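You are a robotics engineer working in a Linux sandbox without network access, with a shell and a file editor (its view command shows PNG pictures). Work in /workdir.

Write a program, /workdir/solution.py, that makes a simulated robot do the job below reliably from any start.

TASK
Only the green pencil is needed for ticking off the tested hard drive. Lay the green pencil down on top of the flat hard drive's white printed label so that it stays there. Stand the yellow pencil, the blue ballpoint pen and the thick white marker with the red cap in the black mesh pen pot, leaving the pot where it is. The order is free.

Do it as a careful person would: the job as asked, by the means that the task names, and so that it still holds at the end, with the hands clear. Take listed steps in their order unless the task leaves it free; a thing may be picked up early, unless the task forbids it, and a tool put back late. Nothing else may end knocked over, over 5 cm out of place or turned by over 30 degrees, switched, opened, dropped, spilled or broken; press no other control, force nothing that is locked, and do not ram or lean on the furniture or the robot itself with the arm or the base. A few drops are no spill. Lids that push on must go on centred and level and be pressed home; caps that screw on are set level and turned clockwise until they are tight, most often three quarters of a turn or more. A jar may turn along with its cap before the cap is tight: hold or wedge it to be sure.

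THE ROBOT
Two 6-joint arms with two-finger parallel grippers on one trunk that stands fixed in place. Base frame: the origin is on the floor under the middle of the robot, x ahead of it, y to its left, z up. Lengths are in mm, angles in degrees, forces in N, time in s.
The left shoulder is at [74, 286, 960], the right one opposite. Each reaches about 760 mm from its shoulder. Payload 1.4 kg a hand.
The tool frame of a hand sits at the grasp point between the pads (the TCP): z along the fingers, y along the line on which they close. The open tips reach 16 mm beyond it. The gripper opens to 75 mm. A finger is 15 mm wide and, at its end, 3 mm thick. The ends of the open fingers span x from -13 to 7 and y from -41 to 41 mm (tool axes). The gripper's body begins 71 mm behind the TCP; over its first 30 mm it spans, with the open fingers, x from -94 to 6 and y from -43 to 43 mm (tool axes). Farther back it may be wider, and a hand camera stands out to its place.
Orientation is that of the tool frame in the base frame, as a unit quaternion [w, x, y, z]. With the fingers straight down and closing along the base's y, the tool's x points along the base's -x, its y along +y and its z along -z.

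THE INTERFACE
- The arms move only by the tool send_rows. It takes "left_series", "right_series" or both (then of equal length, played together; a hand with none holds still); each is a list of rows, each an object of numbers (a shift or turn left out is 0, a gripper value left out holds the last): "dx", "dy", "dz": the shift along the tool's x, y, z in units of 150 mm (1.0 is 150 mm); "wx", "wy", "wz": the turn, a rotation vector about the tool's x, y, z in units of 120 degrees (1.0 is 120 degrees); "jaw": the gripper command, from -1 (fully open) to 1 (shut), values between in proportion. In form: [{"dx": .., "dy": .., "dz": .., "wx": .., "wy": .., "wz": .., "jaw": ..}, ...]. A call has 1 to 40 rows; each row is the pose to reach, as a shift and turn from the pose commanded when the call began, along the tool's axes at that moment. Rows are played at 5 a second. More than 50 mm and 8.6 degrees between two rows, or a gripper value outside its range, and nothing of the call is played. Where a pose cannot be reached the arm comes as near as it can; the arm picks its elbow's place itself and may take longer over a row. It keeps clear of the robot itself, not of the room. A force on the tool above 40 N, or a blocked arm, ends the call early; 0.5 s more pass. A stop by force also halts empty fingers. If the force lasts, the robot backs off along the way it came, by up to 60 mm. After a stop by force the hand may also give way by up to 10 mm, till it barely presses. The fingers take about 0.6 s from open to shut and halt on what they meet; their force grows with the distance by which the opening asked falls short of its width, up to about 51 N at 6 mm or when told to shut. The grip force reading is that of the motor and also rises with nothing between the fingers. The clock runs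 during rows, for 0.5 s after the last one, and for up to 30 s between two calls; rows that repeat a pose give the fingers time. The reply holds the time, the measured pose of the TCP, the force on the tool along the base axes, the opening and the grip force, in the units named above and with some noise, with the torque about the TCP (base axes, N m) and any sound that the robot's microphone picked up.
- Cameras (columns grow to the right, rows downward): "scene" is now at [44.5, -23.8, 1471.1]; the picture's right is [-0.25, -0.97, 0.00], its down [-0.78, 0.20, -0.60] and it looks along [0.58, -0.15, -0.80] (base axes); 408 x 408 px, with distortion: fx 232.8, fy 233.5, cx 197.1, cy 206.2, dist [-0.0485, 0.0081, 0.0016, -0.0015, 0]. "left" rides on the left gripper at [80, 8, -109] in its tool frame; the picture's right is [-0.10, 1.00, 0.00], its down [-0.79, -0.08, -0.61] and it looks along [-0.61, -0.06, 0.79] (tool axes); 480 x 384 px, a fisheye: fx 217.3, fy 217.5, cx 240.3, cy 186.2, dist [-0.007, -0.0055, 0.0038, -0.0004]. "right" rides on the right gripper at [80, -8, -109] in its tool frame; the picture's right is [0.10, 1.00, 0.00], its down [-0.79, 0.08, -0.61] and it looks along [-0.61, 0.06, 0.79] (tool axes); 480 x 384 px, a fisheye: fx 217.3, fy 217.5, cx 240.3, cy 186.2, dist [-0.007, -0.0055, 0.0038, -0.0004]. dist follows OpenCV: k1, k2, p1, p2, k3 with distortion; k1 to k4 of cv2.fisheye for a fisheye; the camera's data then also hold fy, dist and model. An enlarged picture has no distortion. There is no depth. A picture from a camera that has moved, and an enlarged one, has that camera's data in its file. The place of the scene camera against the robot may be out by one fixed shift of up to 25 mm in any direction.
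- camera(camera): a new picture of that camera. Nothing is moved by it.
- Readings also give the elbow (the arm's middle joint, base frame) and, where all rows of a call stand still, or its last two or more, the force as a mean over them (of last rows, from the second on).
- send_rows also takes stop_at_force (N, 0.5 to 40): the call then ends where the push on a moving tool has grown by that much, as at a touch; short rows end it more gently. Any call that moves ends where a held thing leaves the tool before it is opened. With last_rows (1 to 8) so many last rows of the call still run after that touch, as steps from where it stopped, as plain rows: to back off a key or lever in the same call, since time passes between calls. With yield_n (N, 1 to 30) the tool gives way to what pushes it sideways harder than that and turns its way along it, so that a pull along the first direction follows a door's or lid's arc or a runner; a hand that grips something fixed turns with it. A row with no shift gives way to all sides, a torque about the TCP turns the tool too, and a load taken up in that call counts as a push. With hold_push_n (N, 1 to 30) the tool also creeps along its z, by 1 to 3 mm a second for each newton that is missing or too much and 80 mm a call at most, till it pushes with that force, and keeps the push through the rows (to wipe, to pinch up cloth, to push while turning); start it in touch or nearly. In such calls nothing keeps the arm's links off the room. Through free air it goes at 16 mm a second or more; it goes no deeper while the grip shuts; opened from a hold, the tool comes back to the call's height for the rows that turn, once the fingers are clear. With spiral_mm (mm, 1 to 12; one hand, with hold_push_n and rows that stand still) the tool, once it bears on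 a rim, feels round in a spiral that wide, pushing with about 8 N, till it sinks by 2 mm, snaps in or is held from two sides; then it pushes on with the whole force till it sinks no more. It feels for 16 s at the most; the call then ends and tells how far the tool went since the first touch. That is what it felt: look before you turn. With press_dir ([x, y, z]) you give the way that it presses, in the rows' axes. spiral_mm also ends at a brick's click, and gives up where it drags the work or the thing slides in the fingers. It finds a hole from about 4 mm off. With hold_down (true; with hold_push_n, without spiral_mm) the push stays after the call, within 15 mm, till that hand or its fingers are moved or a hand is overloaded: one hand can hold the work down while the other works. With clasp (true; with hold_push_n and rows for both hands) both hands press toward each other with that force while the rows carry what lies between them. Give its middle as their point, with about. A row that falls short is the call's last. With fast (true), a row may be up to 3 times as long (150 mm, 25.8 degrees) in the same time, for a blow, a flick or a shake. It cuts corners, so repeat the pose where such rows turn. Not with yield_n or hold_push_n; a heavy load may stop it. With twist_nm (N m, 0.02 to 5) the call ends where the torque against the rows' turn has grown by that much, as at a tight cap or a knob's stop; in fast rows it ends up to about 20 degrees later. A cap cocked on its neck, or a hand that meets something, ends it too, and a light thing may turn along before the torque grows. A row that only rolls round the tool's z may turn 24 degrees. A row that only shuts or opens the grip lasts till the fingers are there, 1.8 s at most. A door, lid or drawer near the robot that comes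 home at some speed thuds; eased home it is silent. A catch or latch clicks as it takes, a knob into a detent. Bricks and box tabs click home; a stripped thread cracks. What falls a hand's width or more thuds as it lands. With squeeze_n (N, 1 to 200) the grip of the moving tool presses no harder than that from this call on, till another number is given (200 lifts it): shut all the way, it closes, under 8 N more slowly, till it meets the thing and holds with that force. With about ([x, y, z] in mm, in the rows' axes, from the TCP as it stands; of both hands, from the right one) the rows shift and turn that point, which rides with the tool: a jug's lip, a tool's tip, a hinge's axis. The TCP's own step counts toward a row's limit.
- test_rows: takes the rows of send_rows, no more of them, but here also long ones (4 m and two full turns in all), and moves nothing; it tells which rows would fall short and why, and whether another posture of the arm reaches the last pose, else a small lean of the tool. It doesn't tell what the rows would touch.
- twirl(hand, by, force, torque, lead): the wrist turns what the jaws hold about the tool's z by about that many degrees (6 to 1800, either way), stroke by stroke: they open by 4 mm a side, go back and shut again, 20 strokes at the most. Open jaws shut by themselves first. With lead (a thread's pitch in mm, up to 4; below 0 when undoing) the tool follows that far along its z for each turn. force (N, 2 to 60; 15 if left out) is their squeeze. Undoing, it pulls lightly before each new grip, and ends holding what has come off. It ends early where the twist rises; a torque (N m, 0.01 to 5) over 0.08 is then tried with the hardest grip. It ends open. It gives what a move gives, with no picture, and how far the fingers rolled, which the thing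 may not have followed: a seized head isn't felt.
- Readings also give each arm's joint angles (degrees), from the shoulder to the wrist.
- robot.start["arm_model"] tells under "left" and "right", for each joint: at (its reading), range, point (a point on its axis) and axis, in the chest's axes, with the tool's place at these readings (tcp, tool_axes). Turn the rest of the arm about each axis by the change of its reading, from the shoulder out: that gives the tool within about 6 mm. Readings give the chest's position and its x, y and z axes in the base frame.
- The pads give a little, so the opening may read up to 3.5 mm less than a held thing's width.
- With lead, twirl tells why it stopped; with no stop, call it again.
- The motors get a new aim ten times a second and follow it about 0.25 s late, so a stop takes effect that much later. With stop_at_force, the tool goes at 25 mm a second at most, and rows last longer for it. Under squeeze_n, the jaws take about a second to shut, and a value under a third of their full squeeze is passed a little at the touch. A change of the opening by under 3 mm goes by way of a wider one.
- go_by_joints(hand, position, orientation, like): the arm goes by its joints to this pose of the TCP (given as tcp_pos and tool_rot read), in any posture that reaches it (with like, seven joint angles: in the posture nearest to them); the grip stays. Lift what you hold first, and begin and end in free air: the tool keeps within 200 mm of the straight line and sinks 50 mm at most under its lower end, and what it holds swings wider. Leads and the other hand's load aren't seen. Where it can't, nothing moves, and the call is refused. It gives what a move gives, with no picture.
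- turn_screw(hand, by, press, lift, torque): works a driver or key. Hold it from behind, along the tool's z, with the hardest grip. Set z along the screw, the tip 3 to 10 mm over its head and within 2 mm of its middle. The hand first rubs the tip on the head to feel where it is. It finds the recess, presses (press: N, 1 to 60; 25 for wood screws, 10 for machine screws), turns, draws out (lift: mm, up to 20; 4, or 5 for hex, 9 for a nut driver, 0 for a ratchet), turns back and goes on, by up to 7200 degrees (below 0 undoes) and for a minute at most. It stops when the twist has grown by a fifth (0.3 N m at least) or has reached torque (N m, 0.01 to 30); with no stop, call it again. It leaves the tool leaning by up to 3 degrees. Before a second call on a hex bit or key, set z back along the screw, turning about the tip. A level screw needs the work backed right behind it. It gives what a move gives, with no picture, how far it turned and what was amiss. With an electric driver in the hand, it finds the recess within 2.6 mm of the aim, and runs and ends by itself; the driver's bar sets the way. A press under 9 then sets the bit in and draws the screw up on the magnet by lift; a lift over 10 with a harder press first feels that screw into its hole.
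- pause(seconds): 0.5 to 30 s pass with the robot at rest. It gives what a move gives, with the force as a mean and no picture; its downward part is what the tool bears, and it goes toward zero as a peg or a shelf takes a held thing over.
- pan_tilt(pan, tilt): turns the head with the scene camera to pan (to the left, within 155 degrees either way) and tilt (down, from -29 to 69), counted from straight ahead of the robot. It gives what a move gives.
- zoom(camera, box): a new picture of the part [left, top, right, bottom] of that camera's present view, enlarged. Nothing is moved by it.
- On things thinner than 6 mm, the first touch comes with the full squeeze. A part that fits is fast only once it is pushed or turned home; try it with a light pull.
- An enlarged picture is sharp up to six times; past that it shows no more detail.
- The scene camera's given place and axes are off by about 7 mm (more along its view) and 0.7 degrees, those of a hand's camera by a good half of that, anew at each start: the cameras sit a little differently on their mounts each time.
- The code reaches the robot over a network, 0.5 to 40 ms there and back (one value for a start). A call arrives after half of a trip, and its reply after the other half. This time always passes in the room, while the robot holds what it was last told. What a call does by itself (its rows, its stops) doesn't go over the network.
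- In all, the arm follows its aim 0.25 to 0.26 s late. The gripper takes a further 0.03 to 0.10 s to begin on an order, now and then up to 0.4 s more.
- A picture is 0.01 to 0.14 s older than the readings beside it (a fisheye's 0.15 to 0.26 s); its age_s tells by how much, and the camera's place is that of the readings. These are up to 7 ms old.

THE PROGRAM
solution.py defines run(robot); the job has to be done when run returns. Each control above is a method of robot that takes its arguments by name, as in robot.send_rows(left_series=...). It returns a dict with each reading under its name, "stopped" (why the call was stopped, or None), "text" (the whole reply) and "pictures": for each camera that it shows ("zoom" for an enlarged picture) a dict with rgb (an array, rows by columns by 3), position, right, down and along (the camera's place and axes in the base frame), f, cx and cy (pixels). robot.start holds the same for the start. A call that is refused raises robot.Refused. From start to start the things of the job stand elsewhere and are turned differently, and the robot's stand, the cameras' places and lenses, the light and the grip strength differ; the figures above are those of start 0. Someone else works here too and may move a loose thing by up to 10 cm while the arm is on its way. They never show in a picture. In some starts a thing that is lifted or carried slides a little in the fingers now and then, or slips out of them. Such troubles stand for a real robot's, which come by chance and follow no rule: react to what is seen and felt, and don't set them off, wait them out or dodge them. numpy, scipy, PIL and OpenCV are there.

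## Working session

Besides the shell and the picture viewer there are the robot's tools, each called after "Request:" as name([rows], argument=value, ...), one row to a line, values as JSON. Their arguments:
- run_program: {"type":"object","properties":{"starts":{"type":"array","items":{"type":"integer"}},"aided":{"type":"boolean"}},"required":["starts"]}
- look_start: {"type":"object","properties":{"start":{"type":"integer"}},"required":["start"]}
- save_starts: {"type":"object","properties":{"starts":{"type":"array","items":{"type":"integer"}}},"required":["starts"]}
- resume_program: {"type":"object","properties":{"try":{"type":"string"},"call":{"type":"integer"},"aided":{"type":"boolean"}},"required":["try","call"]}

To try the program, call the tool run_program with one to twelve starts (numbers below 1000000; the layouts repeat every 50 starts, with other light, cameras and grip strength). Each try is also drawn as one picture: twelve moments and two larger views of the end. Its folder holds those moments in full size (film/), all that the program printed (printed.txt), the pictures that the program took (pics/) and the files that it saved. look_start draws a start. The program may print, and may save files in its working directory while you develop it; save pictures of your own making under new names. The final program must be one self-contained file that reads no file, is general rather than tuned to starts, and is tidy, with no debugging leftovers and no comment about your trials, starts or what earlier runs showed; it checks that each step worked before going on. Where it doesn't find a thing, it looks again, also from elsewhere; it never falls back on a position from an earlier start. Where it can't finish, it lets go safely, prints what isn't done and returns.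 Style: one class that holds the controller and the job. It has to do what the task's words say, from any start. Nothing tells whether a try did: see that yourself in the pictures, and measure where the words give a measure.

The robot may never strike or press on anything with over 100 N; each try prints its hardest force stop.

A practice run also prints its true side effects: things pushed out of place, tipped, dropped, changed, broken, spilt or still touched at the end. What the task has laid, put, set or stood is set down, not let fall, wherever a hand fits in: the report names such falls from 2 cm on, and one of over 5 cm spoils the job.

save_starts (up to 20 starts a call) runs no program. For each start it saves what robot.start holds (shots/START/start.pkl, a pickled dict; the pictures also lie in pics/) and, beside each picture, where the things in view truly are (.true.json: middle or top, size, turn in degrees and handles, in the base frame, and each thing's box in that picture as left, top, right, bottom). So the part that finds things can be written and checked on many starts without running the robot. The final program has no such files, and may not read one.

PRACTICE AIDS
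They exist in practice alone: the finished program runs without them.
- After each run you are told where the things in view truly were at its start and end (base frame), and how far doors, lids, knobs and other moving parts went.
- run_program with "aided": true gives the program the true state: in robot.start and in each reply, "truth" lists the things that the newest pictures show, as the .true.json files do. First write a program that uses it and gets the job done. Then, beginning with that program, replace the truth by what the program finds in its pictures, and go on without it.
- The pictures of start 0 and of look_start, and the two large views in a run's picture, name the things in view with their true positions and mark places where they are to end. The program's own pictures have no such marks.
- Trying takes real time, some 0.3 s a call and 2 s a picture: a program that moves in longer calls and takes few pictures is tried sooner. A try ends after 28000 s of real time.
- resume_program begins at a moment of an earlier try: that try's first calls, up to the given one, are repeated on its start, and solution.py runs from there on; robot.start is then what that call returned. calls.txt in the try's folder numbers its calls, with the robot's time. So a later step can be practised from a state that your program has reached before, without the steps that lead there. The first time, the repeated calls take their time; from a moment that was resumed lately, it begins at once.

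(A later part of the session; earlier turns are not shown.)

Request:
run_program(starts=[400,417,434,426,425,412,402,409,411,420,428,433], aided=false)

```text
start 400: the program ran to its end; ended at 596 s after 407 calls; force stops 0; side effects: none; picture: runs/048_start400/film.png
truly, at the start (base frame, mm): pencil middle [415.0, -151.0, 764.0], turned 88.0 degrees; hard drive middle [597.0, -298.0, 764.0], turned 80.0 degrees; pencil middle [433.0, 26.0, 764.0], turned -63.0 degrees; pen middle [505.0, -141.0, 765.0], turned 154.0 degrees; marker pen middle [580.0, 158.0, 769.0], turned 16.0 degrees; pen middle [558.0, 64.0, 835.0], turned -66.0 degrees; pen pot middle [571.0, 38.0, 809.0], turned 174.0 degrees; pen middle [582.0, 12.0, 835.0], turned 110.0 degrees; memory module middle [696.0, 162.0, 765.0], turned -90.0 degrees; antistatic tray middle [715.0, 160.0, 767.0], turned -90.0 degrees
truly, at the end (base frame, mm): pencil middle [597.0, -296.0, 772.0], turned 74.0 degrees; hard drive middle [597.0, -298.0, 764.0], turned 80.0 degrees; pencil middle [595.0, 58.0, 850.0], turned 46.0 degrees; pen middle [595.0, 33.0, 832.0], turned 158.0 degrees; marker pen middle [552.0, 27.0, 831.0], turned 34.0 degrees; cleaning swab middle [685.0, 412.0, 763.0], turned -87.0 degrees
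truly, parts that move: memory test key slides from 0 (shut) to 2 (open) mm: -0 at the start, -0 to -0 on the way, -0 at the end; first contact spring slides from 0 (shut) to 2 (open) mm: -0 at the start, -0 to -0 on the way, -0 at the end; clone key slides from 0 (shut) to 2 (open) mm: -0 at the start, -0 to -0 on the way, -0 at the end; drive dock switch turns from -12 (shut) to 12 (open) degrees: -12 at the start, -12 to -12 on the way, -12 at the end; second contact spring slides from 0 (shut) to 2 (open) mm: -0 at the start, -0 to -0 on the way, -0 at the end; brass wool slides from 0 (shut) to 11 (open) mm: -0 at the start, -0 to -0 on the way, -0 at the end; first control key slides from 0 (shut) to 3 (open) mm: -0 at the start, -0 to -0 on the way, -0 at the end
[407] Done.

start 417: the program ran to its end; ended at 440 s after 285 calls; force stops 0; side effects: none; picture: runs/048_start417/film.png
truly, at the start (base frame, mm): pencil middle [498.0, -254.0, 764.0], turned -152.0 degrees; hard drive middle [612.0, -74.0, 764.0], turned 158.0 degrees; pencil middle [469.0, 113.0, 764.0], turned 91.0 degrees; pot of pens top [549.0, 102.0, 764.0], turned -97.0 degrees; pen middle [502.0, -27.0, 765.0], turned 85.0 degrees; marker pen middle [497.0, 284.0, 769.0], turned -74.0 degrees; pen middle [523.0, 89.0, 835.0], turned 23.0 degrees; pen pot middle [549.0, 102.0, 809.0], turned -97.0 degrees; pen middle [575.0, 112.0, 835.0], turned -161.0 degrees; memory module middle [696.0, 212.0, 765.0], turned -90.0 degrees; rechargeable cell middle [716.0, -86.0, 767.0], turned -82.0 degrees
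truly, at the end (base frame, mm): pencil middle [611.0, -70.0, 772.0], turned -171.0 degrees; hard drive middle [612.0, -74.0, 764.0], turned 158.0 degrees; pencil middle [574.0, 81.0, 849.0], turned 127.0 degrees; pot of pens top [549.0, 101.0, 764.0], turned -97.0 degrees; pen middle [550.0, 78.0, 832.0], turned 87.0 degrees; marker pen middle [542.0, 115.0, 831.0], turned -70.0 degrees; laptop fan wheel middle [499.0, -654.0, 785.0], turned to 0.0 degrees (shut 0.0, open 360.0)
truly, parts that move: battery lock slider slides from 0 (shut) to 3 (open) mm: 0 at the start, 0 to 0 on the way, 0 at the end; laptop fan wheel turns from 0 (shut) to 360 (open) degrees: 0 at the start, 0 to 0 on the way, 0 at the end; memory test key slides from 0 (shut) to 2 (open) mm: -0 at the start, -0 to -0 on the way, -0 at the end; brass wool slides from 0 (shut) to 11 (open) mm: -0 at the start, -0 to -0 on the way, -0 at the end; second contact spring slides from 0 (shut) to 2 (open) mm: -0 at the start, -0 to -0 on the way, -0 at the end; first contact spring slides from 0 (shut) to 2 (open) mm: -0 at the start, -0 to -0 on the way, -0 at the end; clone key slides from 0 (shut) to 2 (open) mm: -0 at the start, -0 to -0 on the way, -0 at the end; first control key slides from 0 (shut) to 3 (open) mm: -0 at the start, -0 to -0 on the way, -0 at the end
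[285] Done.

start 434: the program ran to its end; ended at 905 s after 656 calls; force stops 0; side effects: none; picture: runs/048_start434/film.png
truly, at the start (base frame, mm): pencil middle [480.0, -293.0, 764.0], turned -77.0 degrees; hard drive middle [673.0, -145.0, 764.0], turned -80.0 degrees; pencil middle [473.0, -7.0, 764.0], turned 79.0 degrees; pot of pens top [576.0, 105.0, 764.0], turned 82.0 degrees; pen middle [607.0, -15.0, 765.0], turned 129.0 degrees; marker pen middle [579.0, 310.0, 769.0], turned 106.0 degrees; pen middle [550.0, 95.0, 835.0], turned 18.0 degrees; pen pot middle [576.0, 105.0, 809.0], turned 82.0 degrees; pen middle [602.0, 117.0, 835.0], turned -158.0 degrees; laptop fan wheel middle [549.0, -655.0, 785.0], turned to 0.0 degrees (shut 0.0, open 360.0)
truly, at the end (base frame, mm): pencil middle [678.0, -148.0, 772.0], turned 3.0 degrees; hard drive middle [672.0, -145.0, 764.0], turned -80.0 degrees; pencil middle [571.0, 74.0, 849.0], turned -111.0 degrees; pot of pens top [576.0, 105.0, 764.0], turned 82.0 degrees; pen middle [599.0, 97.0, 833.0], turned -15.0 degrees; marker pen middle [569.0, 126.0, 831.0], turned -65.0 degrees; battery lock slider middle [509.0, -631.0, 791.0], slid to 0.0 (shut 0.0, open 3.0); laptop fan wheel middle [549.0, -655.0, 785.0], turned to 0.0 degrees (shut 0.0, open 360.0)
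truly, parts that move: laptop fan wheel turns from 0 (shut) to 360 (open) degrees: 0 at the start, 0 to 0 on the way, 0 at the end; battery lock slider slides from 0 (shut) to 3 (open) mm: 0 at the start, 0 to 0 on the way, 0 at the end; memory test key slides from 0 (shut) to 2 (open) mm: -0 at the start, -0 to -0 on the way, -0 at the end; second contact spring slides from 0 (shut) to 2 (open) mm: -0 at the start, -0 to -0 on the way, -0 at the end; first contact spring slides from 0 (shut) to 2 (open) mm: -0 at the start, -0 to -0 on the way, -0 at the end; brass wool slides from 0 (shut) to 11 (open) mm: -0 at the start, -0 to -0 on the way, -0 at the end; drive dock switch turns from -12 (shut) to 12 (open) degrees: -12 at the start, -12 to -12 on the way, -12 at the end; first control key slides from 0 (shut) to 3 (open) mm: -0 at the start, -0 to -0 on the way, -0 at the end
[323] Trying again: the right hand has lost the yellow pencil
solution.py:1378: RuntimeWarning: invalid value encountered in scalar subtract
  to_beat = min(option[0] for option in options) - effort - extra.min()
[488] Trying again: no way to reach the green pencil
[507] Trying again: no way to reach the green pencil
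[526] Trying again: no way to reach the green pencil
[545] Trying again: no way to reach the green pencil
[564] Trying again: no way to reach the green pencil
[583] Trying again: no way to reach the green pencil
[602] Trying again: no way to reach the green pencil
[621] Trying again: no way to reach the green pencil
[640] Trying again: no way to reach the green pencil
[656] Not done: green pencil

start 426: the program did not end by itself; ended at 342 s after 229 calls; force stops 0; side effects: none; picture: runs/048_start426/film.png
truly, at the start (base frame, mm): pencil middle [497.0, -325.0, 764.0], turned -4.0 degrees; hard drive middle [548.0, -237.0, 764.0], turned -164.0 degrees; pencil middle [434.0, 31.0, 764.0], turned -82.0 degrees; pot of pens top [525.0, 49.0, 764.0], turned -73.0 degrees; pen middle [566.0, -70.0, 765.0], turned 169.0 degrees; marker pen middle [536.0, 301.0, 769.0], turned -156.0 degrees; pen middle [506.0, 27.0, 835.0], turned 47.0 degrees; pen middle [545.0, 69.0, 835.0], turned -137.0 degrees; pen pot middle [525.0, 49.0, 809.0], turned -73.0 degrees; laptop fan wheel middle [499.0, -704.0, 785.0], turned to 0.0 degrees (shut 0.0, open 360.0); memory module middle [696.0, 162.0, 765.0], turned -90.0 degrees
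truly, at the end (base frame, mm): pencil middle [497.0, -325.0, 764.0], turned -4.0 degrees; hard drive middle [548.0, -237.0, 764.0], turned -164.0 degrees; pencil middle [434.0, 31.0, 764.0], turned -82.0 degrees; pen middle [529.0, 26.0, 833.0], turned -90.0 degrees; marker pen middle [512.0, 310.0, 768.0], turned -101.0 degrees; dust brush middle [674.0, -442.0, 765.0], turned 90.0 degrees; solder reel middle [638.0, -618.0, 793.0], turned -90.0 degrees; caddy screw middle [592.0, -682.0, 790.0], turned to 0.0 degrees (shut 0.0, open 720.0)
truly, parts that move: laptop fan wheel turns from 0 (shut) to 360 (open) degrees: 0 at the start, 0 to 0 on the way, 0 at the end; caddy screw turns from 0 (shut) to 720 (open) degrees: 0 at the start, 0 to 0 on the way, 0 at the end; memory test key slides from 0 (shut) to 2 (open) mm: -0 at the start, -0 to -0 on the way, -0 at the end; second contact spring slides from 0 (shut) to 2 (open) mm: -0 at the start, -0 to -0 on the way, -0 at the end; first contact spring slides from 0 (shut) to 2 (open) mm: -0 at the start, -0 to -0 on the way, -0 at the end
[85] Trying again: the right hand has lost the blue ballpoint pen

start 425: the program ran to its end; ended at 670 s after 432 calls; force stops 0; side effects: none; picture: runs/048_start425/film.png
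truly, at the start (base frame, mm): pencil middle [451.0, -283.0, 764.0], turned 122.0 degrees; hard drive middle [498.0, -156.0, 764.0], turned -177.0 degrees; pencil middle [412.0, 56.0, 764.0], turned -79.0 degrees; pot of pens top [531.0, 80.0, 764.0], turned -46.0 degrees; pen middle [583.0, -51.0, 765.0], turned -170.0 degrees; marker pen middle [433.0, 295.0, 769.0], turned 170.0 degrees; pen middle [524.0, 52.0, 835.0], turned 74.0 degrees; pen middle [540.0, 107.0, 835.0], turned -110.0 degrees; battery lock slider middle [409.0, -681.0, 791.0], slid to 0.0 (shut 0.0, open 3.0); pen pot middle [531.0, 80.0, 809.0], turned -46.0 degrees; laptop fan wheel middle [449.0, -704.0, 785.0], turned to 0.0 degrees (shut 0.0, open 360.0); solder reel middle [588.0, -618.0, 793.0], turned -90.0 degrees; dust brush middle [624.0, -442.0, 765.0], turned 90.0 degrees; memory module middle [646.0, 162.0, 765.0], turned -90.0 degrees; card reader middle [626.0, -640.0, 764.0], turned 77.0 degrees; drive caddy middle [566.0, -744.0, 785.0], turned -96.0 degrees
truly, at the end (base frame, mm): pencil middle [498.0, -156.0, 772.0], turned -176.0 degrees; hard drive middle [498.0, -157.0, 764.0], turned -177.0 degrees; pencil middle [561.0, 90.0, 850.0], turned 22.0 degrees; pot of pens top [531.0, 80.0, 764.0], turned -46.0 degrees; pen middle [546.0, 63.0, 833.0], turned 128.0 degrees; marker pen middle [515.0, 82.0, 831.0], turned -63.0 degrees; dust brush middle [624.0, -442.0, 765.0], turned 90.0 degrees; solder reel middle [588.0, -618.0, 793.0], turned -90.0 degrees; blue power board middle [680.0, -380.0, 779.0], turned -90.0 degrees; board holder middle [680.0, -380.0, 770.0], turned -90.0 degrees
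truly, parts that move: battery lock slider slides from 0 (shut) to 3 (open) mm: 0 at the start, 0 to 0 on the way, 0 at the end; laptop fan wheel turns from 0 (shut) to 360 (open) degrees: 0 at the start, 0 to 0 on the way, 0 at the end; first control key slides from 0 (shut) to 3 (open) mm: -0 at the start, -0 to -0 on the way, -0 at the end; menu key slides from 0 (shut) to 3 (open) mm: -0 at the start, -0 to -0 on the way, -0 at the end; alt key slides from 0 (shut) to 3 (open) mm: -0 at the start, -0 to -0 on the way, -0 at the end; first shift key slides from 0 (shut) to 3 (open) mm: -0 at the start, -0 to -0 on the way, -0 at the end; backslash key slides from 0 (shut) to 3 (open) mm: -0 at the start, -0 to -0 on the way, -0 at the end; memory test key slides from 0 (shut) to 2 (open) mm: -0 at the start, -0 to -0 on the way, -0 at the end
[46] Trying again: the right hand has lost the blue ballpoint pen
[137] Trying again: the right hand has lost the blue ballpoint pen
[432] Done.

start 412: the program ran to its end; ended at 535 s after 345 calls; force stops 0; side effects: none; picture: runs/048_start412/film.png
truly, at the start (base frame, mm): pencil middle [464.0, -281.0, 764.0], turned -136.0 degrees; hard drive middle [596.0, -171.0, 764.0], turned 94.0 degrees; pencil middle [449.0, 84.0, 764.0], turned -24.0 degrees; pot of pens top [567.0, -27.0, 764.0], turned 168.0 degrees; pen middle [433.0, -120.0, 765.0], turned -167.0 degrees; marker pen middle [456.0, 233.0, 769.0], turned -74.0 degrees; laptop fan wheel middle [449.0, -654.0, 785.0], turned to 0.0 degrees (shut 0.0, open 360.0); pen middle [557.0, 0.0, 835.0], turned -72.0 degrees; pen middle [575.0, -54.0, 835.0], turned 104.0 degrees; pen pot middle [567.0, -27.0, 809.0], turned 168.0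 degrees; solder reel middle [588.0, -568.0, 793.0], turned -90.0 degrees; memory module middle [443.0, -790.0, 782.0], turned -96.0 degrees; memory module middle [453.0, -791.0, 786.0], turned -96.0 degrees; drive caddy middle [566.0, -694.0, 785.0], turned -96.0 degrees; laptop lid middle [484.0, -784.0, 764.0], turned to -0.0 degrees (shut 0.0, open 130.0)
truly, at the end (base frame, mm): pencil middle [592.0, -165.0, 772.0], turned -116.0 degrees; hard drive middle [595.0, -171.0, 764.0], turned 94.0 degrees; pencil middle [585.0, -1.0, 849.0], turned -114.0 degrees; pot of pens top [567.0, -27.0, 764.0], turned 168.0 degrees; pen middle [591.0, -22.0, 832.0], turned -176.0 degrees; marker pen middle [554.0, -27.0, 831.0], turned -35.0 degrees; cleaning swab middle [635.0, 462.0, 763.0], turned -87.0 degrees; flux remover beaker middle [735.0, 452.0, 823.0], turned -90.0 degrees; solder reel middle [588.0, -568.0, 793.0], turned -90.0 degrees; caddy screw middle [542.0, -632.0, 790.0], turned to 0.0 degrees (shut 0.0, open 720.0); laptop fan wheel middle [449.0, -654.0, 785.0], turned to 0.0 degrees (shut 0.0, open 360.0); dust brush middle [624.0, -392.0, 765.0], turned 90.0 degrees; green circuit board middle [666.0, 348.0, 765.0], turned -71.0 degrees; caddy screw middle [605.0, -639.0, 790.0], turned to 0.0 degrees (shut 0.0, open 720.0)
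truly, parts that move: laptop fan wheel turns from 0 (shut) to 360 (open) degrees: 0 at the start, 0 to 0 on the way, 0 at the end; laptop lid turns from 0 (shut) to 130 (open) degrees: -0 at the start, -0 to -0 on the way, -0 at the end; first control key slides from 0 (shut) to 3 (open) mm: -0 at the start, -0 to -0 on the way, -0 at the end; caddy screw turns from 0 (shut) to 720 (open) degrees: 0 at the start, 0 to 0 on the way, 0 at the end; caddy screw turns from 0 (shut) to 720 (open) degrees: 0 at the start, 0 to 0 on the way, 0 at the end; menu key slides from 0 (shut) to 3 (open) mm: -0 at the start, -0 to -0 on the way, -0 at the end; first contact spring slides from 0 (shut) to 2 (open) mm: -0 at the start, -0 to -0 on the way, -0 at the end; second contact spring slides from 0 (shut) to 2 (open) mm: -0 at the start, -0 to -0 on the way, -0 at the end
[345] Done.

start 402: the program ran to its end; ended at 567 s after 389 calls; force stops 0; side effects: none; picture: runs/048_start402/film.png
truly, at the start (base frame, mm): pencil middle [593.0, -284.0, 764.0], turned 35.0 degrees; hard drive middle [667.0, -122.0, 764.0], turned 87.0 degrees; pencil middle [498.0, 81.0, 764.0], turned 92.0 degrees; pot of pens top [642.0, 224.0, 764.0], turned 126.0 degrees; pen middle [585.0, -22.0, 765.0], turned 104.0 degrees; marker pen middle [497.0, 256.0, 769.0], turned -35.0 degrees; pen middle [630.0, 199.0, 835.0], turned 62.0 degrees; pen middle [653.0, 251.0, 835.0], turned -114.0 degrees; pen pot middle [642.0, 224.0, 809.0], turned 126.0 degrees; laptop fan wheel middle [549.0, -655.0, 785.0], turned to 0.0 degrees (shut 0.0, open 360.0); memory module middle [746.0, 212.0, 765.0], turned -90.0 degrees
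truly, at the end (base frame, mm): pencil middle [667.0, -117.0, 772.0], turned 42.0 degrees; hard drive middle [666.0, -122.0, 764.0], turned 87.0 degrees; pencil middle [623.0, 249.0, 849.0], turned 135.0 degrees; pen middle [619.0, 221.0, 833.0], turned 4.0 degrees; marker pen middle [657.0, 211.0, 831.0], turned -27.0 degrees; battery lock slider middle [509.0, -631.0, 791.0], slid to 0.0 (shut 0.0, open 3.0); pen middle [653.0, 250.0, 834.0], turned -115.0 degrees; pen middle [630.0, 198.0, 835.0], turned 62.0 degrees; laptop fan wheel middle [549.0, -655.0, 785.0], turned to 0.0 degrees (shut 0.0, open 360.0)
truly, parts that move: laptop fan wheel turns from 0 (shut) to 360 (open) degrees: 0 at the start, 0 to 0 on the way, 0 at the end; battery lock slider slides from 0 (shut) to 3 (open) mm: 0 at the start, 0 to 0 on the way, 0 at the end; second contact spring slides from 0 (shut) to 2 (open) mm: -0 at the start, -0 to -0 on the way, -0 at the end; memory test key slides from 0 (shut) to 2 (open) mm: -0 at the start, -0 to -0 on the way, -0 at the end; first control key slides from 0 (shut) to 3 (open) mm: -0 at the start, -0 to -0 on the way, -0 at the end; first shift key slides from 0 (shut) to 3 (open) mm: -0 at the start, -0 to -0 on the way, -0 at the end; menu key slides from 0 (shut) to 3 (open) mm: -0 at the start, -0 to -0 on the way, -0 at the end; brass wool slides from 0 (shut) to 11 (open) mm: -0 at the start, -0 to -0 on the way, -0 at the end
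[389] Done.

start 409: the program ran to its end; ended at 436 s after 277 calls; force stops 0; side effects: none; picture: runs/048_start409/film.png
truly, at the start (base frame, mm): pencil middle [398.0, -101.0, 764.0], turned 115.0 degrees; hard drive middle [583.0, -171.0, 764.0], turned -79.0 degrees; pencil middle [389.0, 84.0, 764.0], turned 70.0 degrees; pot of pens top [594.0, -10.0, 764.0], turned 81.0 degrees; pen middle [471.0, -143.0, 765.0], turned 99.0 degrees; marker pen middle [428.0, 242.0, 769.0], turned 28.0 degrees; pen middle [567.0, -19.0, 835.0], turned 17.0 degrees; pen pot middle [594.0, -10.0, 809.0], turned 81.0 degrees; pen middle [620.0, 1.0, 835.0], turned -159.0 degrees; memory module middle [646.0, 212.0, 765.0], turned -90.0 degrees; rechargeable cell middle [666.0, -86.0, 767.0], turned -82.0 degrees; rechargeable cell middle [678.0, -119.0, 767.0], turned -113.0 degrees; antistatic tray middle [665.0, 210.0, 767.0], turned -90.0 degrees; memory module middle [684.0, 206.0, 765.0], turned -90.0 degrees
truly, at the end (base frame, mm): pencil middle [580.0, -171.0, 772.0], turned 79.0 degrees; hard drive middle [579.0, -170.0, 764.0], turned -79.0 degrees; pencil middle [605.0, 19.0, 849.0], turned -118.0 degrees; pot of pens top [594.0, -10.0, 764.0], turned 81.0 degrees; pen middle [601.0, -31.0, 831.0], turned 105.0 degrees; marker pen middle [585.0, 7.0, 831.0], turned -73.0 degrees; solder reel middle [588.0, -568.0, 793.0], turned -90.0 degrees; caddy screw middle [542.0, -632.0, 790.0], turned to 0.0 degrees (shut 0.0, open 720.0); laptop fan wheel middle [449.0, -654.0, 785.0], turned to 0.0 degrees (shut 0.0, open 360.0)
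truly, parts that move: battery lock slider slides from 0 (shut) to 3 (open) mm: 0 at the start, 0 to 0 on the way, 0 at the end; laptop fan wheel turns from 0 (shut) to 360 (open) degrees: 0 at the start, 0 to 0 on the way, 0 at the end; caddy screw turns from 0 (shut) to 720 (open) degrees: 0 at the start, 0 to 0 on the way, 0 at the end; first contact spring slides from 0 (shut) to 2 (open) mm: -0 at the start, -0 to -0 on the way, -0 at the end; second contact spring slides from 0 (shut) to 2 (open) mm: -0 at the start, -0 to -0 on the way, -0 at the end; memory test key slides from 0 (shut) to 2 (open) mm: -0 at the start, -0 to -0 on the way, -0 at the end; brass wool slides from 0 (shut) to 11 (open) mm: -0 at the start, -0 to -0 on the way, -0 at the end; drive dock switch turns from -12 (shut) to 12 (open) degrees: -12 at the start, -12 to -12 on the way, -12 at the end
[277] Done.

start 411: the program ran to its end; ended at 508 s after 331 calls; force stops 0; side effects: none; picture: runs/048_start411/film.png
truly, at the start (base frame, mm): pencil middle [537.0, -236.0, 764.0], turned -25.0 degrees; hard drive middle [615.0, -126.0, 764.0], turned -84.0 degrees; pencil middle [438.0, 29.0, 764.0], turned -83.0 degrees; pot of pens top [597.0, 259.0, 764.0], turned -50.0 degrees; pen middle [579.0, 133.0, 765.0], turned 165.0 degrees; marker pen middle [438.0, 332.0, 769.0], turned -92.0 degrees; laptop fan wheel middle [499.0, -604.0, 785.0], turned to 0.0 degrees (shut 0.0, open 360.0); pen middle [588.0, 232.0, 835.0], turned 70.0 degrees; pen middle [608.0, 285.0, 835.0], turned -114.0 degrees; pen pot middle [597.0, 259.0, 809.0], turned -50.0 degrees; solder reel middle [638.0, -518.0, 793.0], turned -90.0 degrees; memory module middle [493.0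, -740.0, 782.0], turned -96.0 degrees; memory module middle [503.0, -741.0, 786.0], turned -96.0 degrees; drive caddy middle [616.0, -644.0, 785.0], turned -96.0 degrees; laptop lid middle [534.0, -734.0, 764.0], turned to -0.0 degrees (shut 0.0, open 130.0); dust brush middle [674.0, -342.0, 765.0], turned 90.0 degrees
truly, at the end (base frame, mm): pencil middle [620.0, -131.0, 772.0], turned 35.0 degrees; hard drive middle [614.0, -126.0, 764.0], turned -84.0 degrees; pencil middle [580.0, 234.0, 848.0], turned -87.0 degrees; pot of pens top [597.0, 259.0, 764.0], turned -50.0 degrees; pen middle [616.0, 246.0, 833.0], turned 140.0 degrees; marker pen middle [587.0, 271.0, 831.0], turned -64.0 degrees; pen middle [608.0, 285.0, 835.0], turned -114.0 degrees; battery lock slider middle [459.0, -581.0, 791.0], slid to 0.0 (shut 0.0, open 3.0); pen middle [591.0, 231.0, 834.0], turned 85.0 degrees; laptop fan wheel middle [499.0, -604.0, 785.0], turned to 0.0 degrees (shut 0.0, open 360.0); caddy screw middle [592.0, -582.0, 790.0], turned to 0.0 degrees (shut 0.0, open 720.0); solder reel middle [638.0, -518.0, 793.0], turned -90.0 degrees; pen pot middle [597.0, 259.0, 809.0], turned -50.0 degrees; drive caddy middle [616.0, -644.0, 785.0], turned -96.0 degrees
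truly, parts that move: laptop fan wheel turns from 0 (shut) to 360 (open) degrees: 0 at the start, 0 to 0 on the way, 0 at the end; laptop lid turns from 0 (shut) to 130 (open) degrees: -0 at the start, -0 to -0 on the way, -0 at the end; battery lock slider slides from 0 (shut) to 3 (open) mm: 0 at the start, 0 to 0 on the way, 0 at the end; caddy screw turns from 0 (shut) to 720 (open) degrees: 0 at the start, 0 to 0 on the way, 0 at the end; caddy screw turns from 0 (shut) to 720 (open) degrees: 0 at the start, 0 to 0 on the way, 0 at the end; caddy screw turns from 0 (shut) to 720 (open) degrees: 0 at the start, 0 to 0 on the way, 0 at the end; memory test key slides from 0 (shut) to 2 (open) mm: -0 at the start, -0 to -0 on the way, -0 at the end; first contact spring slides from 0 (shut) to 2 (open) mm: -0 at the start, -0 to -0 on the way, -0 at the end
[331] Done.

start 420: the program ran to its end; ended at 841 s after 569 calls; force stops 0; side effects: none; picture: runs/048_start420/film.png
truly, at the start (base frame, mm): pencil middle [562.0, -158.0, 764.0], turned 5.0 degrees; hard drive middle [580.0, -248.0, 764.0], turned -167.0 degrees; pencil middle [472.0, -29.0, 764.0], turned -84.0 degrees; pot of pens top [608.0, 45.0, 764.0], turned 128.0 degrees; pen middle [577.0, -71.0, 765.0], turned 172.0 degrees; marker pen middle [565.0, 237.0, 769.0], turned 128.0 degrees; laptop fan wheel middle [499.0, -654.0, 785.0], turned to 0.0 degrees (shut 0.0, open 360.0); pen middle [597.0, 19.0, 835.0], turned 64.0 degrees; pen middle [618.0, 72.0, 835.0], turned -112.0 degrees; memory module middle [493.0, -790.0, 782.0], turned -96.0 degrees; memory module middle [503.0, -791.0, 786.0], turned -96.0 degrees; solder reel middle [638.0, -568.0,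 793.0], turned -90.0 degrees; pen pot middle [608.0, 45.0, 809.0], turned 128.0 degrees; drive caddy middle [616.0, -694.0, 785.0], turned -96.0 degrees; laptop lid middle [534.0, -784.0, 764.0], turned to -0.0 degrees (shut 0.0, open 130.0); laptop middle [533.0, -784.0, 780.0], turned -96.0 degrees
truly, at the end (base frame, mm): pencil middle [576.0, -250.0, 772.0], turned 14.0 degrees; hard drive middle [580.0, -248.0, 764.0], turned -167.0 degrees; pencil middle [634.0, 61.0, 848.0], turned -147.0 degrees; pen middle [619.0, 30.0, 830.0], turned 143.0 degrees; marker pen middle [591.0, 51.0, 831.0], turned 17.0 degrees; battery lock slider middle [459.0, -631.0, 791.0], slid to 0.0 (shut 0.0, open 3.0); solder reel middle [638.0, -568.0, 793.0], turned -90.0 degrees; caddy screw middle [592.0, -632.0, 790.0], turned to 0.0 degrees (shut 0.0, open 720.0); laptop fan wheel middle [499.0, -654.0, 785.0], turned to 0.0 degrees (shut 0.0, open 360.0); dust brush middle [674.0, -392.0, 765.0], turned 90.0 degrees; caddy screw middle [655.0, -639.0, 790.0], turned to 0.0 degrees (shut 0.0, open 720.0); card reader middle [676.0, -590.0, 764.0], turned 77.0 degrees; space key middle [711.0, -584.0, 776.0], slid to -0.0 (shut 0.0, open 3.0)
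truly, parts that move: laptop fan wheel turns from 0 (shut) to 360 (open) degrees: 0 at the start, 0 to 0 on the way, 0 at the end; laptop lid turns from 0 (shut) to 130 (open) degrees: -0 at the start, -0 to -0 on the way, -0 at the end; space key slides from 0 (shut) to 3 (open) mm: -0 at the start, -0 to -0 on the way, -0 at the end; first control key slides from 0 (shut) to 3 (open) mm: -0 at the start, -0 to -0 on the way, -0 at the end; first shift key slides from 0 (shut) to 3 (open) mm: -0 at the start, -0 to -0 on the way, -0 at the end; battery lock slider slides from 0 (shut) to 3 (open) mm: 0 at the start, 0 to 0 on the way, 0 at the end; caddy screw turns from 0 (shut) to 720 (open) degrees: 0 at the start, 0 to 0 on the way, 0 at the end; caddy screw turns from 0 (shut) to 720 (open) degrees: 0 at the start, 0 to 0 on the way, 0 at the end
[327] Trying again: the yellow pencil does not go down to the pot's floor
[379] Trying again: the yellow pencil does not go down to the pot's floor
[569] Done.

start 428: the program ran to its end; ended at 635 s after 423 calls; force stops 0; side effects: none; picture: runs/048_start428/film.png
truly, at the start (base frame, mm): pencil middle [512.0, -344.0, 764.0], turned -176.0 degrees; hard drive middle [661.0, -240.0, 764.0], turned 31.0 degrees; pencil middle [511.0, 16.0, 764.0], turned 69.0 degrees; pot of pens top [620.0, 132.0, 764.0], turned 26.0 degrees; pen middle [634.0, -123.0, 765.0], turned 18.0 degrees; marker pen middle [623.0, 304.0, 769.0], turned 155.0 degrees; pen middle [597.0, 148.0, 835.0], turned -38.0 degrees; pen pot middle [620.0, 132.0, 809.0], turned 26.0 degrees; pen middle [645.0, 117.0, 835.0], turned 146.0 degrees; laptop fan wheel middle [549.0, -705.0, 785.0], turned to 0.0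 degrees (shut 0.0, open 360.0)
truly, at the end (base frame, mm): pencil middle [667.0, -233.0, 772.0], turned -163.0 degrees; hard drive middle [661.0, -238.0, 764.0], turned 31.0 degrees; pencil middle [649.0, 145.0, 849.0], turned -154.0 degrees; pot of pens top [620.0, 132.0, 764.0], turned 25.0 degrees; pen middle [622.0, 127.0, 823.0], turned 83.0 degrees; marker pen middle [608.0, 117.0, 831.0], turned 98.0 degrees; battery lock slider middle [509.0, -681.0, 791.0], slid to 0.0 (shut 0.0, open 3.0)
truly, parts that move: laptop fan wheel turns from 0 (shut) to 360 (open) degrees: 0 at the start, 0 to 0 on the way, 0 at the end; second contact spring slides from 0 (shut) to 2 (open) mm: -0 at the start, -0 to -0 on the way, -0 at the end; brass wool slides from 0 (shut) to 11 (open) mm: -0 at the start, -0 to -0 on the way, -0 at the end; memory test key slides from 0 (shut) to 2 (open) mm: -0 at the start, -0 to -0 on the way, -0 at the end; battery lock slider slides from 0 (shut) to 3 (open) mm: 0 at the start, 0 to 0 on the way, 0 at the end; first control key slides from 0 (shut) to 3 (open) mm: -0 at the start, -0 to -0 on the way, -0 at the end; menu key slides from 0 (shut) to 3 (open) mm: -0 at the start, -0 to -0 on the way, -0 at the end; alt key slides from 0 (shut) to 3 (open) mm: -0 at the start, -0 to -0 on the way, -0 at the end
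[291] Trying again: the left arm fell short
[423] Done.

start 433: the program ran to its end; ended at 662 s after 478 calls; force stops 0; side effects: none; picture: runs/048_start433/film.png
truly, at the start (base frame, mm): pencil middle [495.0, -69.0, 764.0], turned 47.0 degrees; hard drive middle [608.0, -233.0, 764.0], turned -107.0 degrees; pencil middle [512.0, 181.0, 764.0], turned -158.0 degrees; pot of pens top [687.0, 132.0, 764.0], turned 106.0 degrees; pen middle [663.0, 24.0, 765.0], turned 169.0 degrees; marker pen middle [528.0, 381.0, 769.0], turned -9.0 degrees; laptop fan wheel middle [549.0, -605.0, 785.0], turned to 0.0 degrees (shut 0.0, open 360.0); pen middle [667.0, 112.0, 835.0], turned 42.0 degrees; memory module middle [543.0, -740.0, 782.0], turned -96.0 degrees; pen pot middle [687.0, 132.0, 809.0], turned 106.0 degrees; memory module middle [553.0, -741.0, 786.0], turned -96.0 degrees; pen middle [706.0, 153.0, 835.0], turned -134.0 degrees; solder reel middle [688.0, -518.0, 793.0], turned -90.0 degrees
truly, at the end (base frame, mm): pencil middle [607.0, -238.0, 772.0], turned 43.0 degrees; hard drive middle [608.0, -233.0, 764.0], turned -107.0 degrees; pencil middle [718.0, 129.0, 849.0], turned 178.0 degrees; pot of pens top [687.0, 132.0, 764.0], turned 106.0 degrees; pen middle [703.0, 114.0, 833.0], turned 133.0 degrees; marker pen middle [677.0, 147.0, 831.0], turned -33.0 degrees; battery lock slider middle [509.0, -581.0, 791.0], slid to 0.0 (shut 0.0, open 3.0); laptop fan wheel middle [549.0, -605.0, 785.0], turned to 0.0 degrees (shut 0.0, open 360.0)
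truly, parts that move: laptop fan wheel turns from 0 (shut) to 360 (open) degrees: 0 at the start, 0 to 0 on the way, 0 at the end; battery lock slider slides from 0 (shut) to 3 (open) mm: 0 at the start, 0 to 0 on the way, 0 at the end; memory test key slides from 0 (shut) to 2 (open) mm: -0 at the start, -0 to -0 on the way, -0 at the end; brass wool slides from 0 (shut) to 11 (open) mm: -0 at the start, -0 to -0 on the way, -0 at the end; drive dock switch turns from -12 (shut) to 12 (open) degrees: -12 at the start, -12 to -12 on the way, -12 at the end; clone key slides from 0 (shut) to 2 (open) mm: -0 at the start, -0 to -0 on the way, -0 at the end; first contact spring slides from 0 (shut) to 2 (open) mm: -0 at the start, -0 to -0 on the way, -0 at the end; second contact spring slides from 0 (shut) to 2 (open) mm: -0 at the start, -0 to -0 on the way, -0 at the end
[86] Trying again: the left hand has lost the blue ballpoint pen
[128] Trying again: the left hand has missed the blue ballpoint pen
[164] Trying again: the left hand has missed the blue ballpoint pen
[478] Done.
```

```bash
cd /workdir; ls runs | tail -30; ls runs/048_start426; tail -20 runs/048_start426/calls.txt; cat runs/048_start426/printed.txt | tail
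```

```text
042_start336
042_start337
043_start350
043_start357
043_start363
043_start369
043_start372
043_start376
043_start381
043_start382
043_start384
043_start385
043_start387
043_start389
044_start372
045_start372
046_start372
047_start313
048_start400
048_start402
048_start409
048_start411
048_start412
048_start417
048_start420
048_start425
048_start426
048_start428
048_start433
048_start434
calls.txt
dbg_023_pot.jpg
dbg_028_look.jpg
dbg_044_look.jpg
dbg_072_look.jpg
dbg_109_pot.jpg
dbg_114_look.jpg
dbg_137_held.jpg
dbg_181_pot.jpg
dbg_186_look.jpg
dbg_202_look.jpg
film
film.png
pics
printed.txt
solution.py
210 327.9 s send_rows
211 328.8 s send_rows
212 329.8 s send_rows
213 330.7 s send_rows
214 331.6 s send_rows
215 332.7 s send_rows
216 335.0 s send_rows
217 340.4 s send_rows
218 341.4 s pan_tilt
219 341.4 s camera
220 341.4 s zoom
221 341.4 s zoom
222 341.4 s zoom
223 341.5 s zoom
224 341.5 s zoom
225 341.5 s zoom
226 341.5 s zoom
227 341.6 s zoom
228 341.6 s zoom
229 341.6 s zoom
[85] Trying again: the right hand has lost the blue ballpoint pen
```

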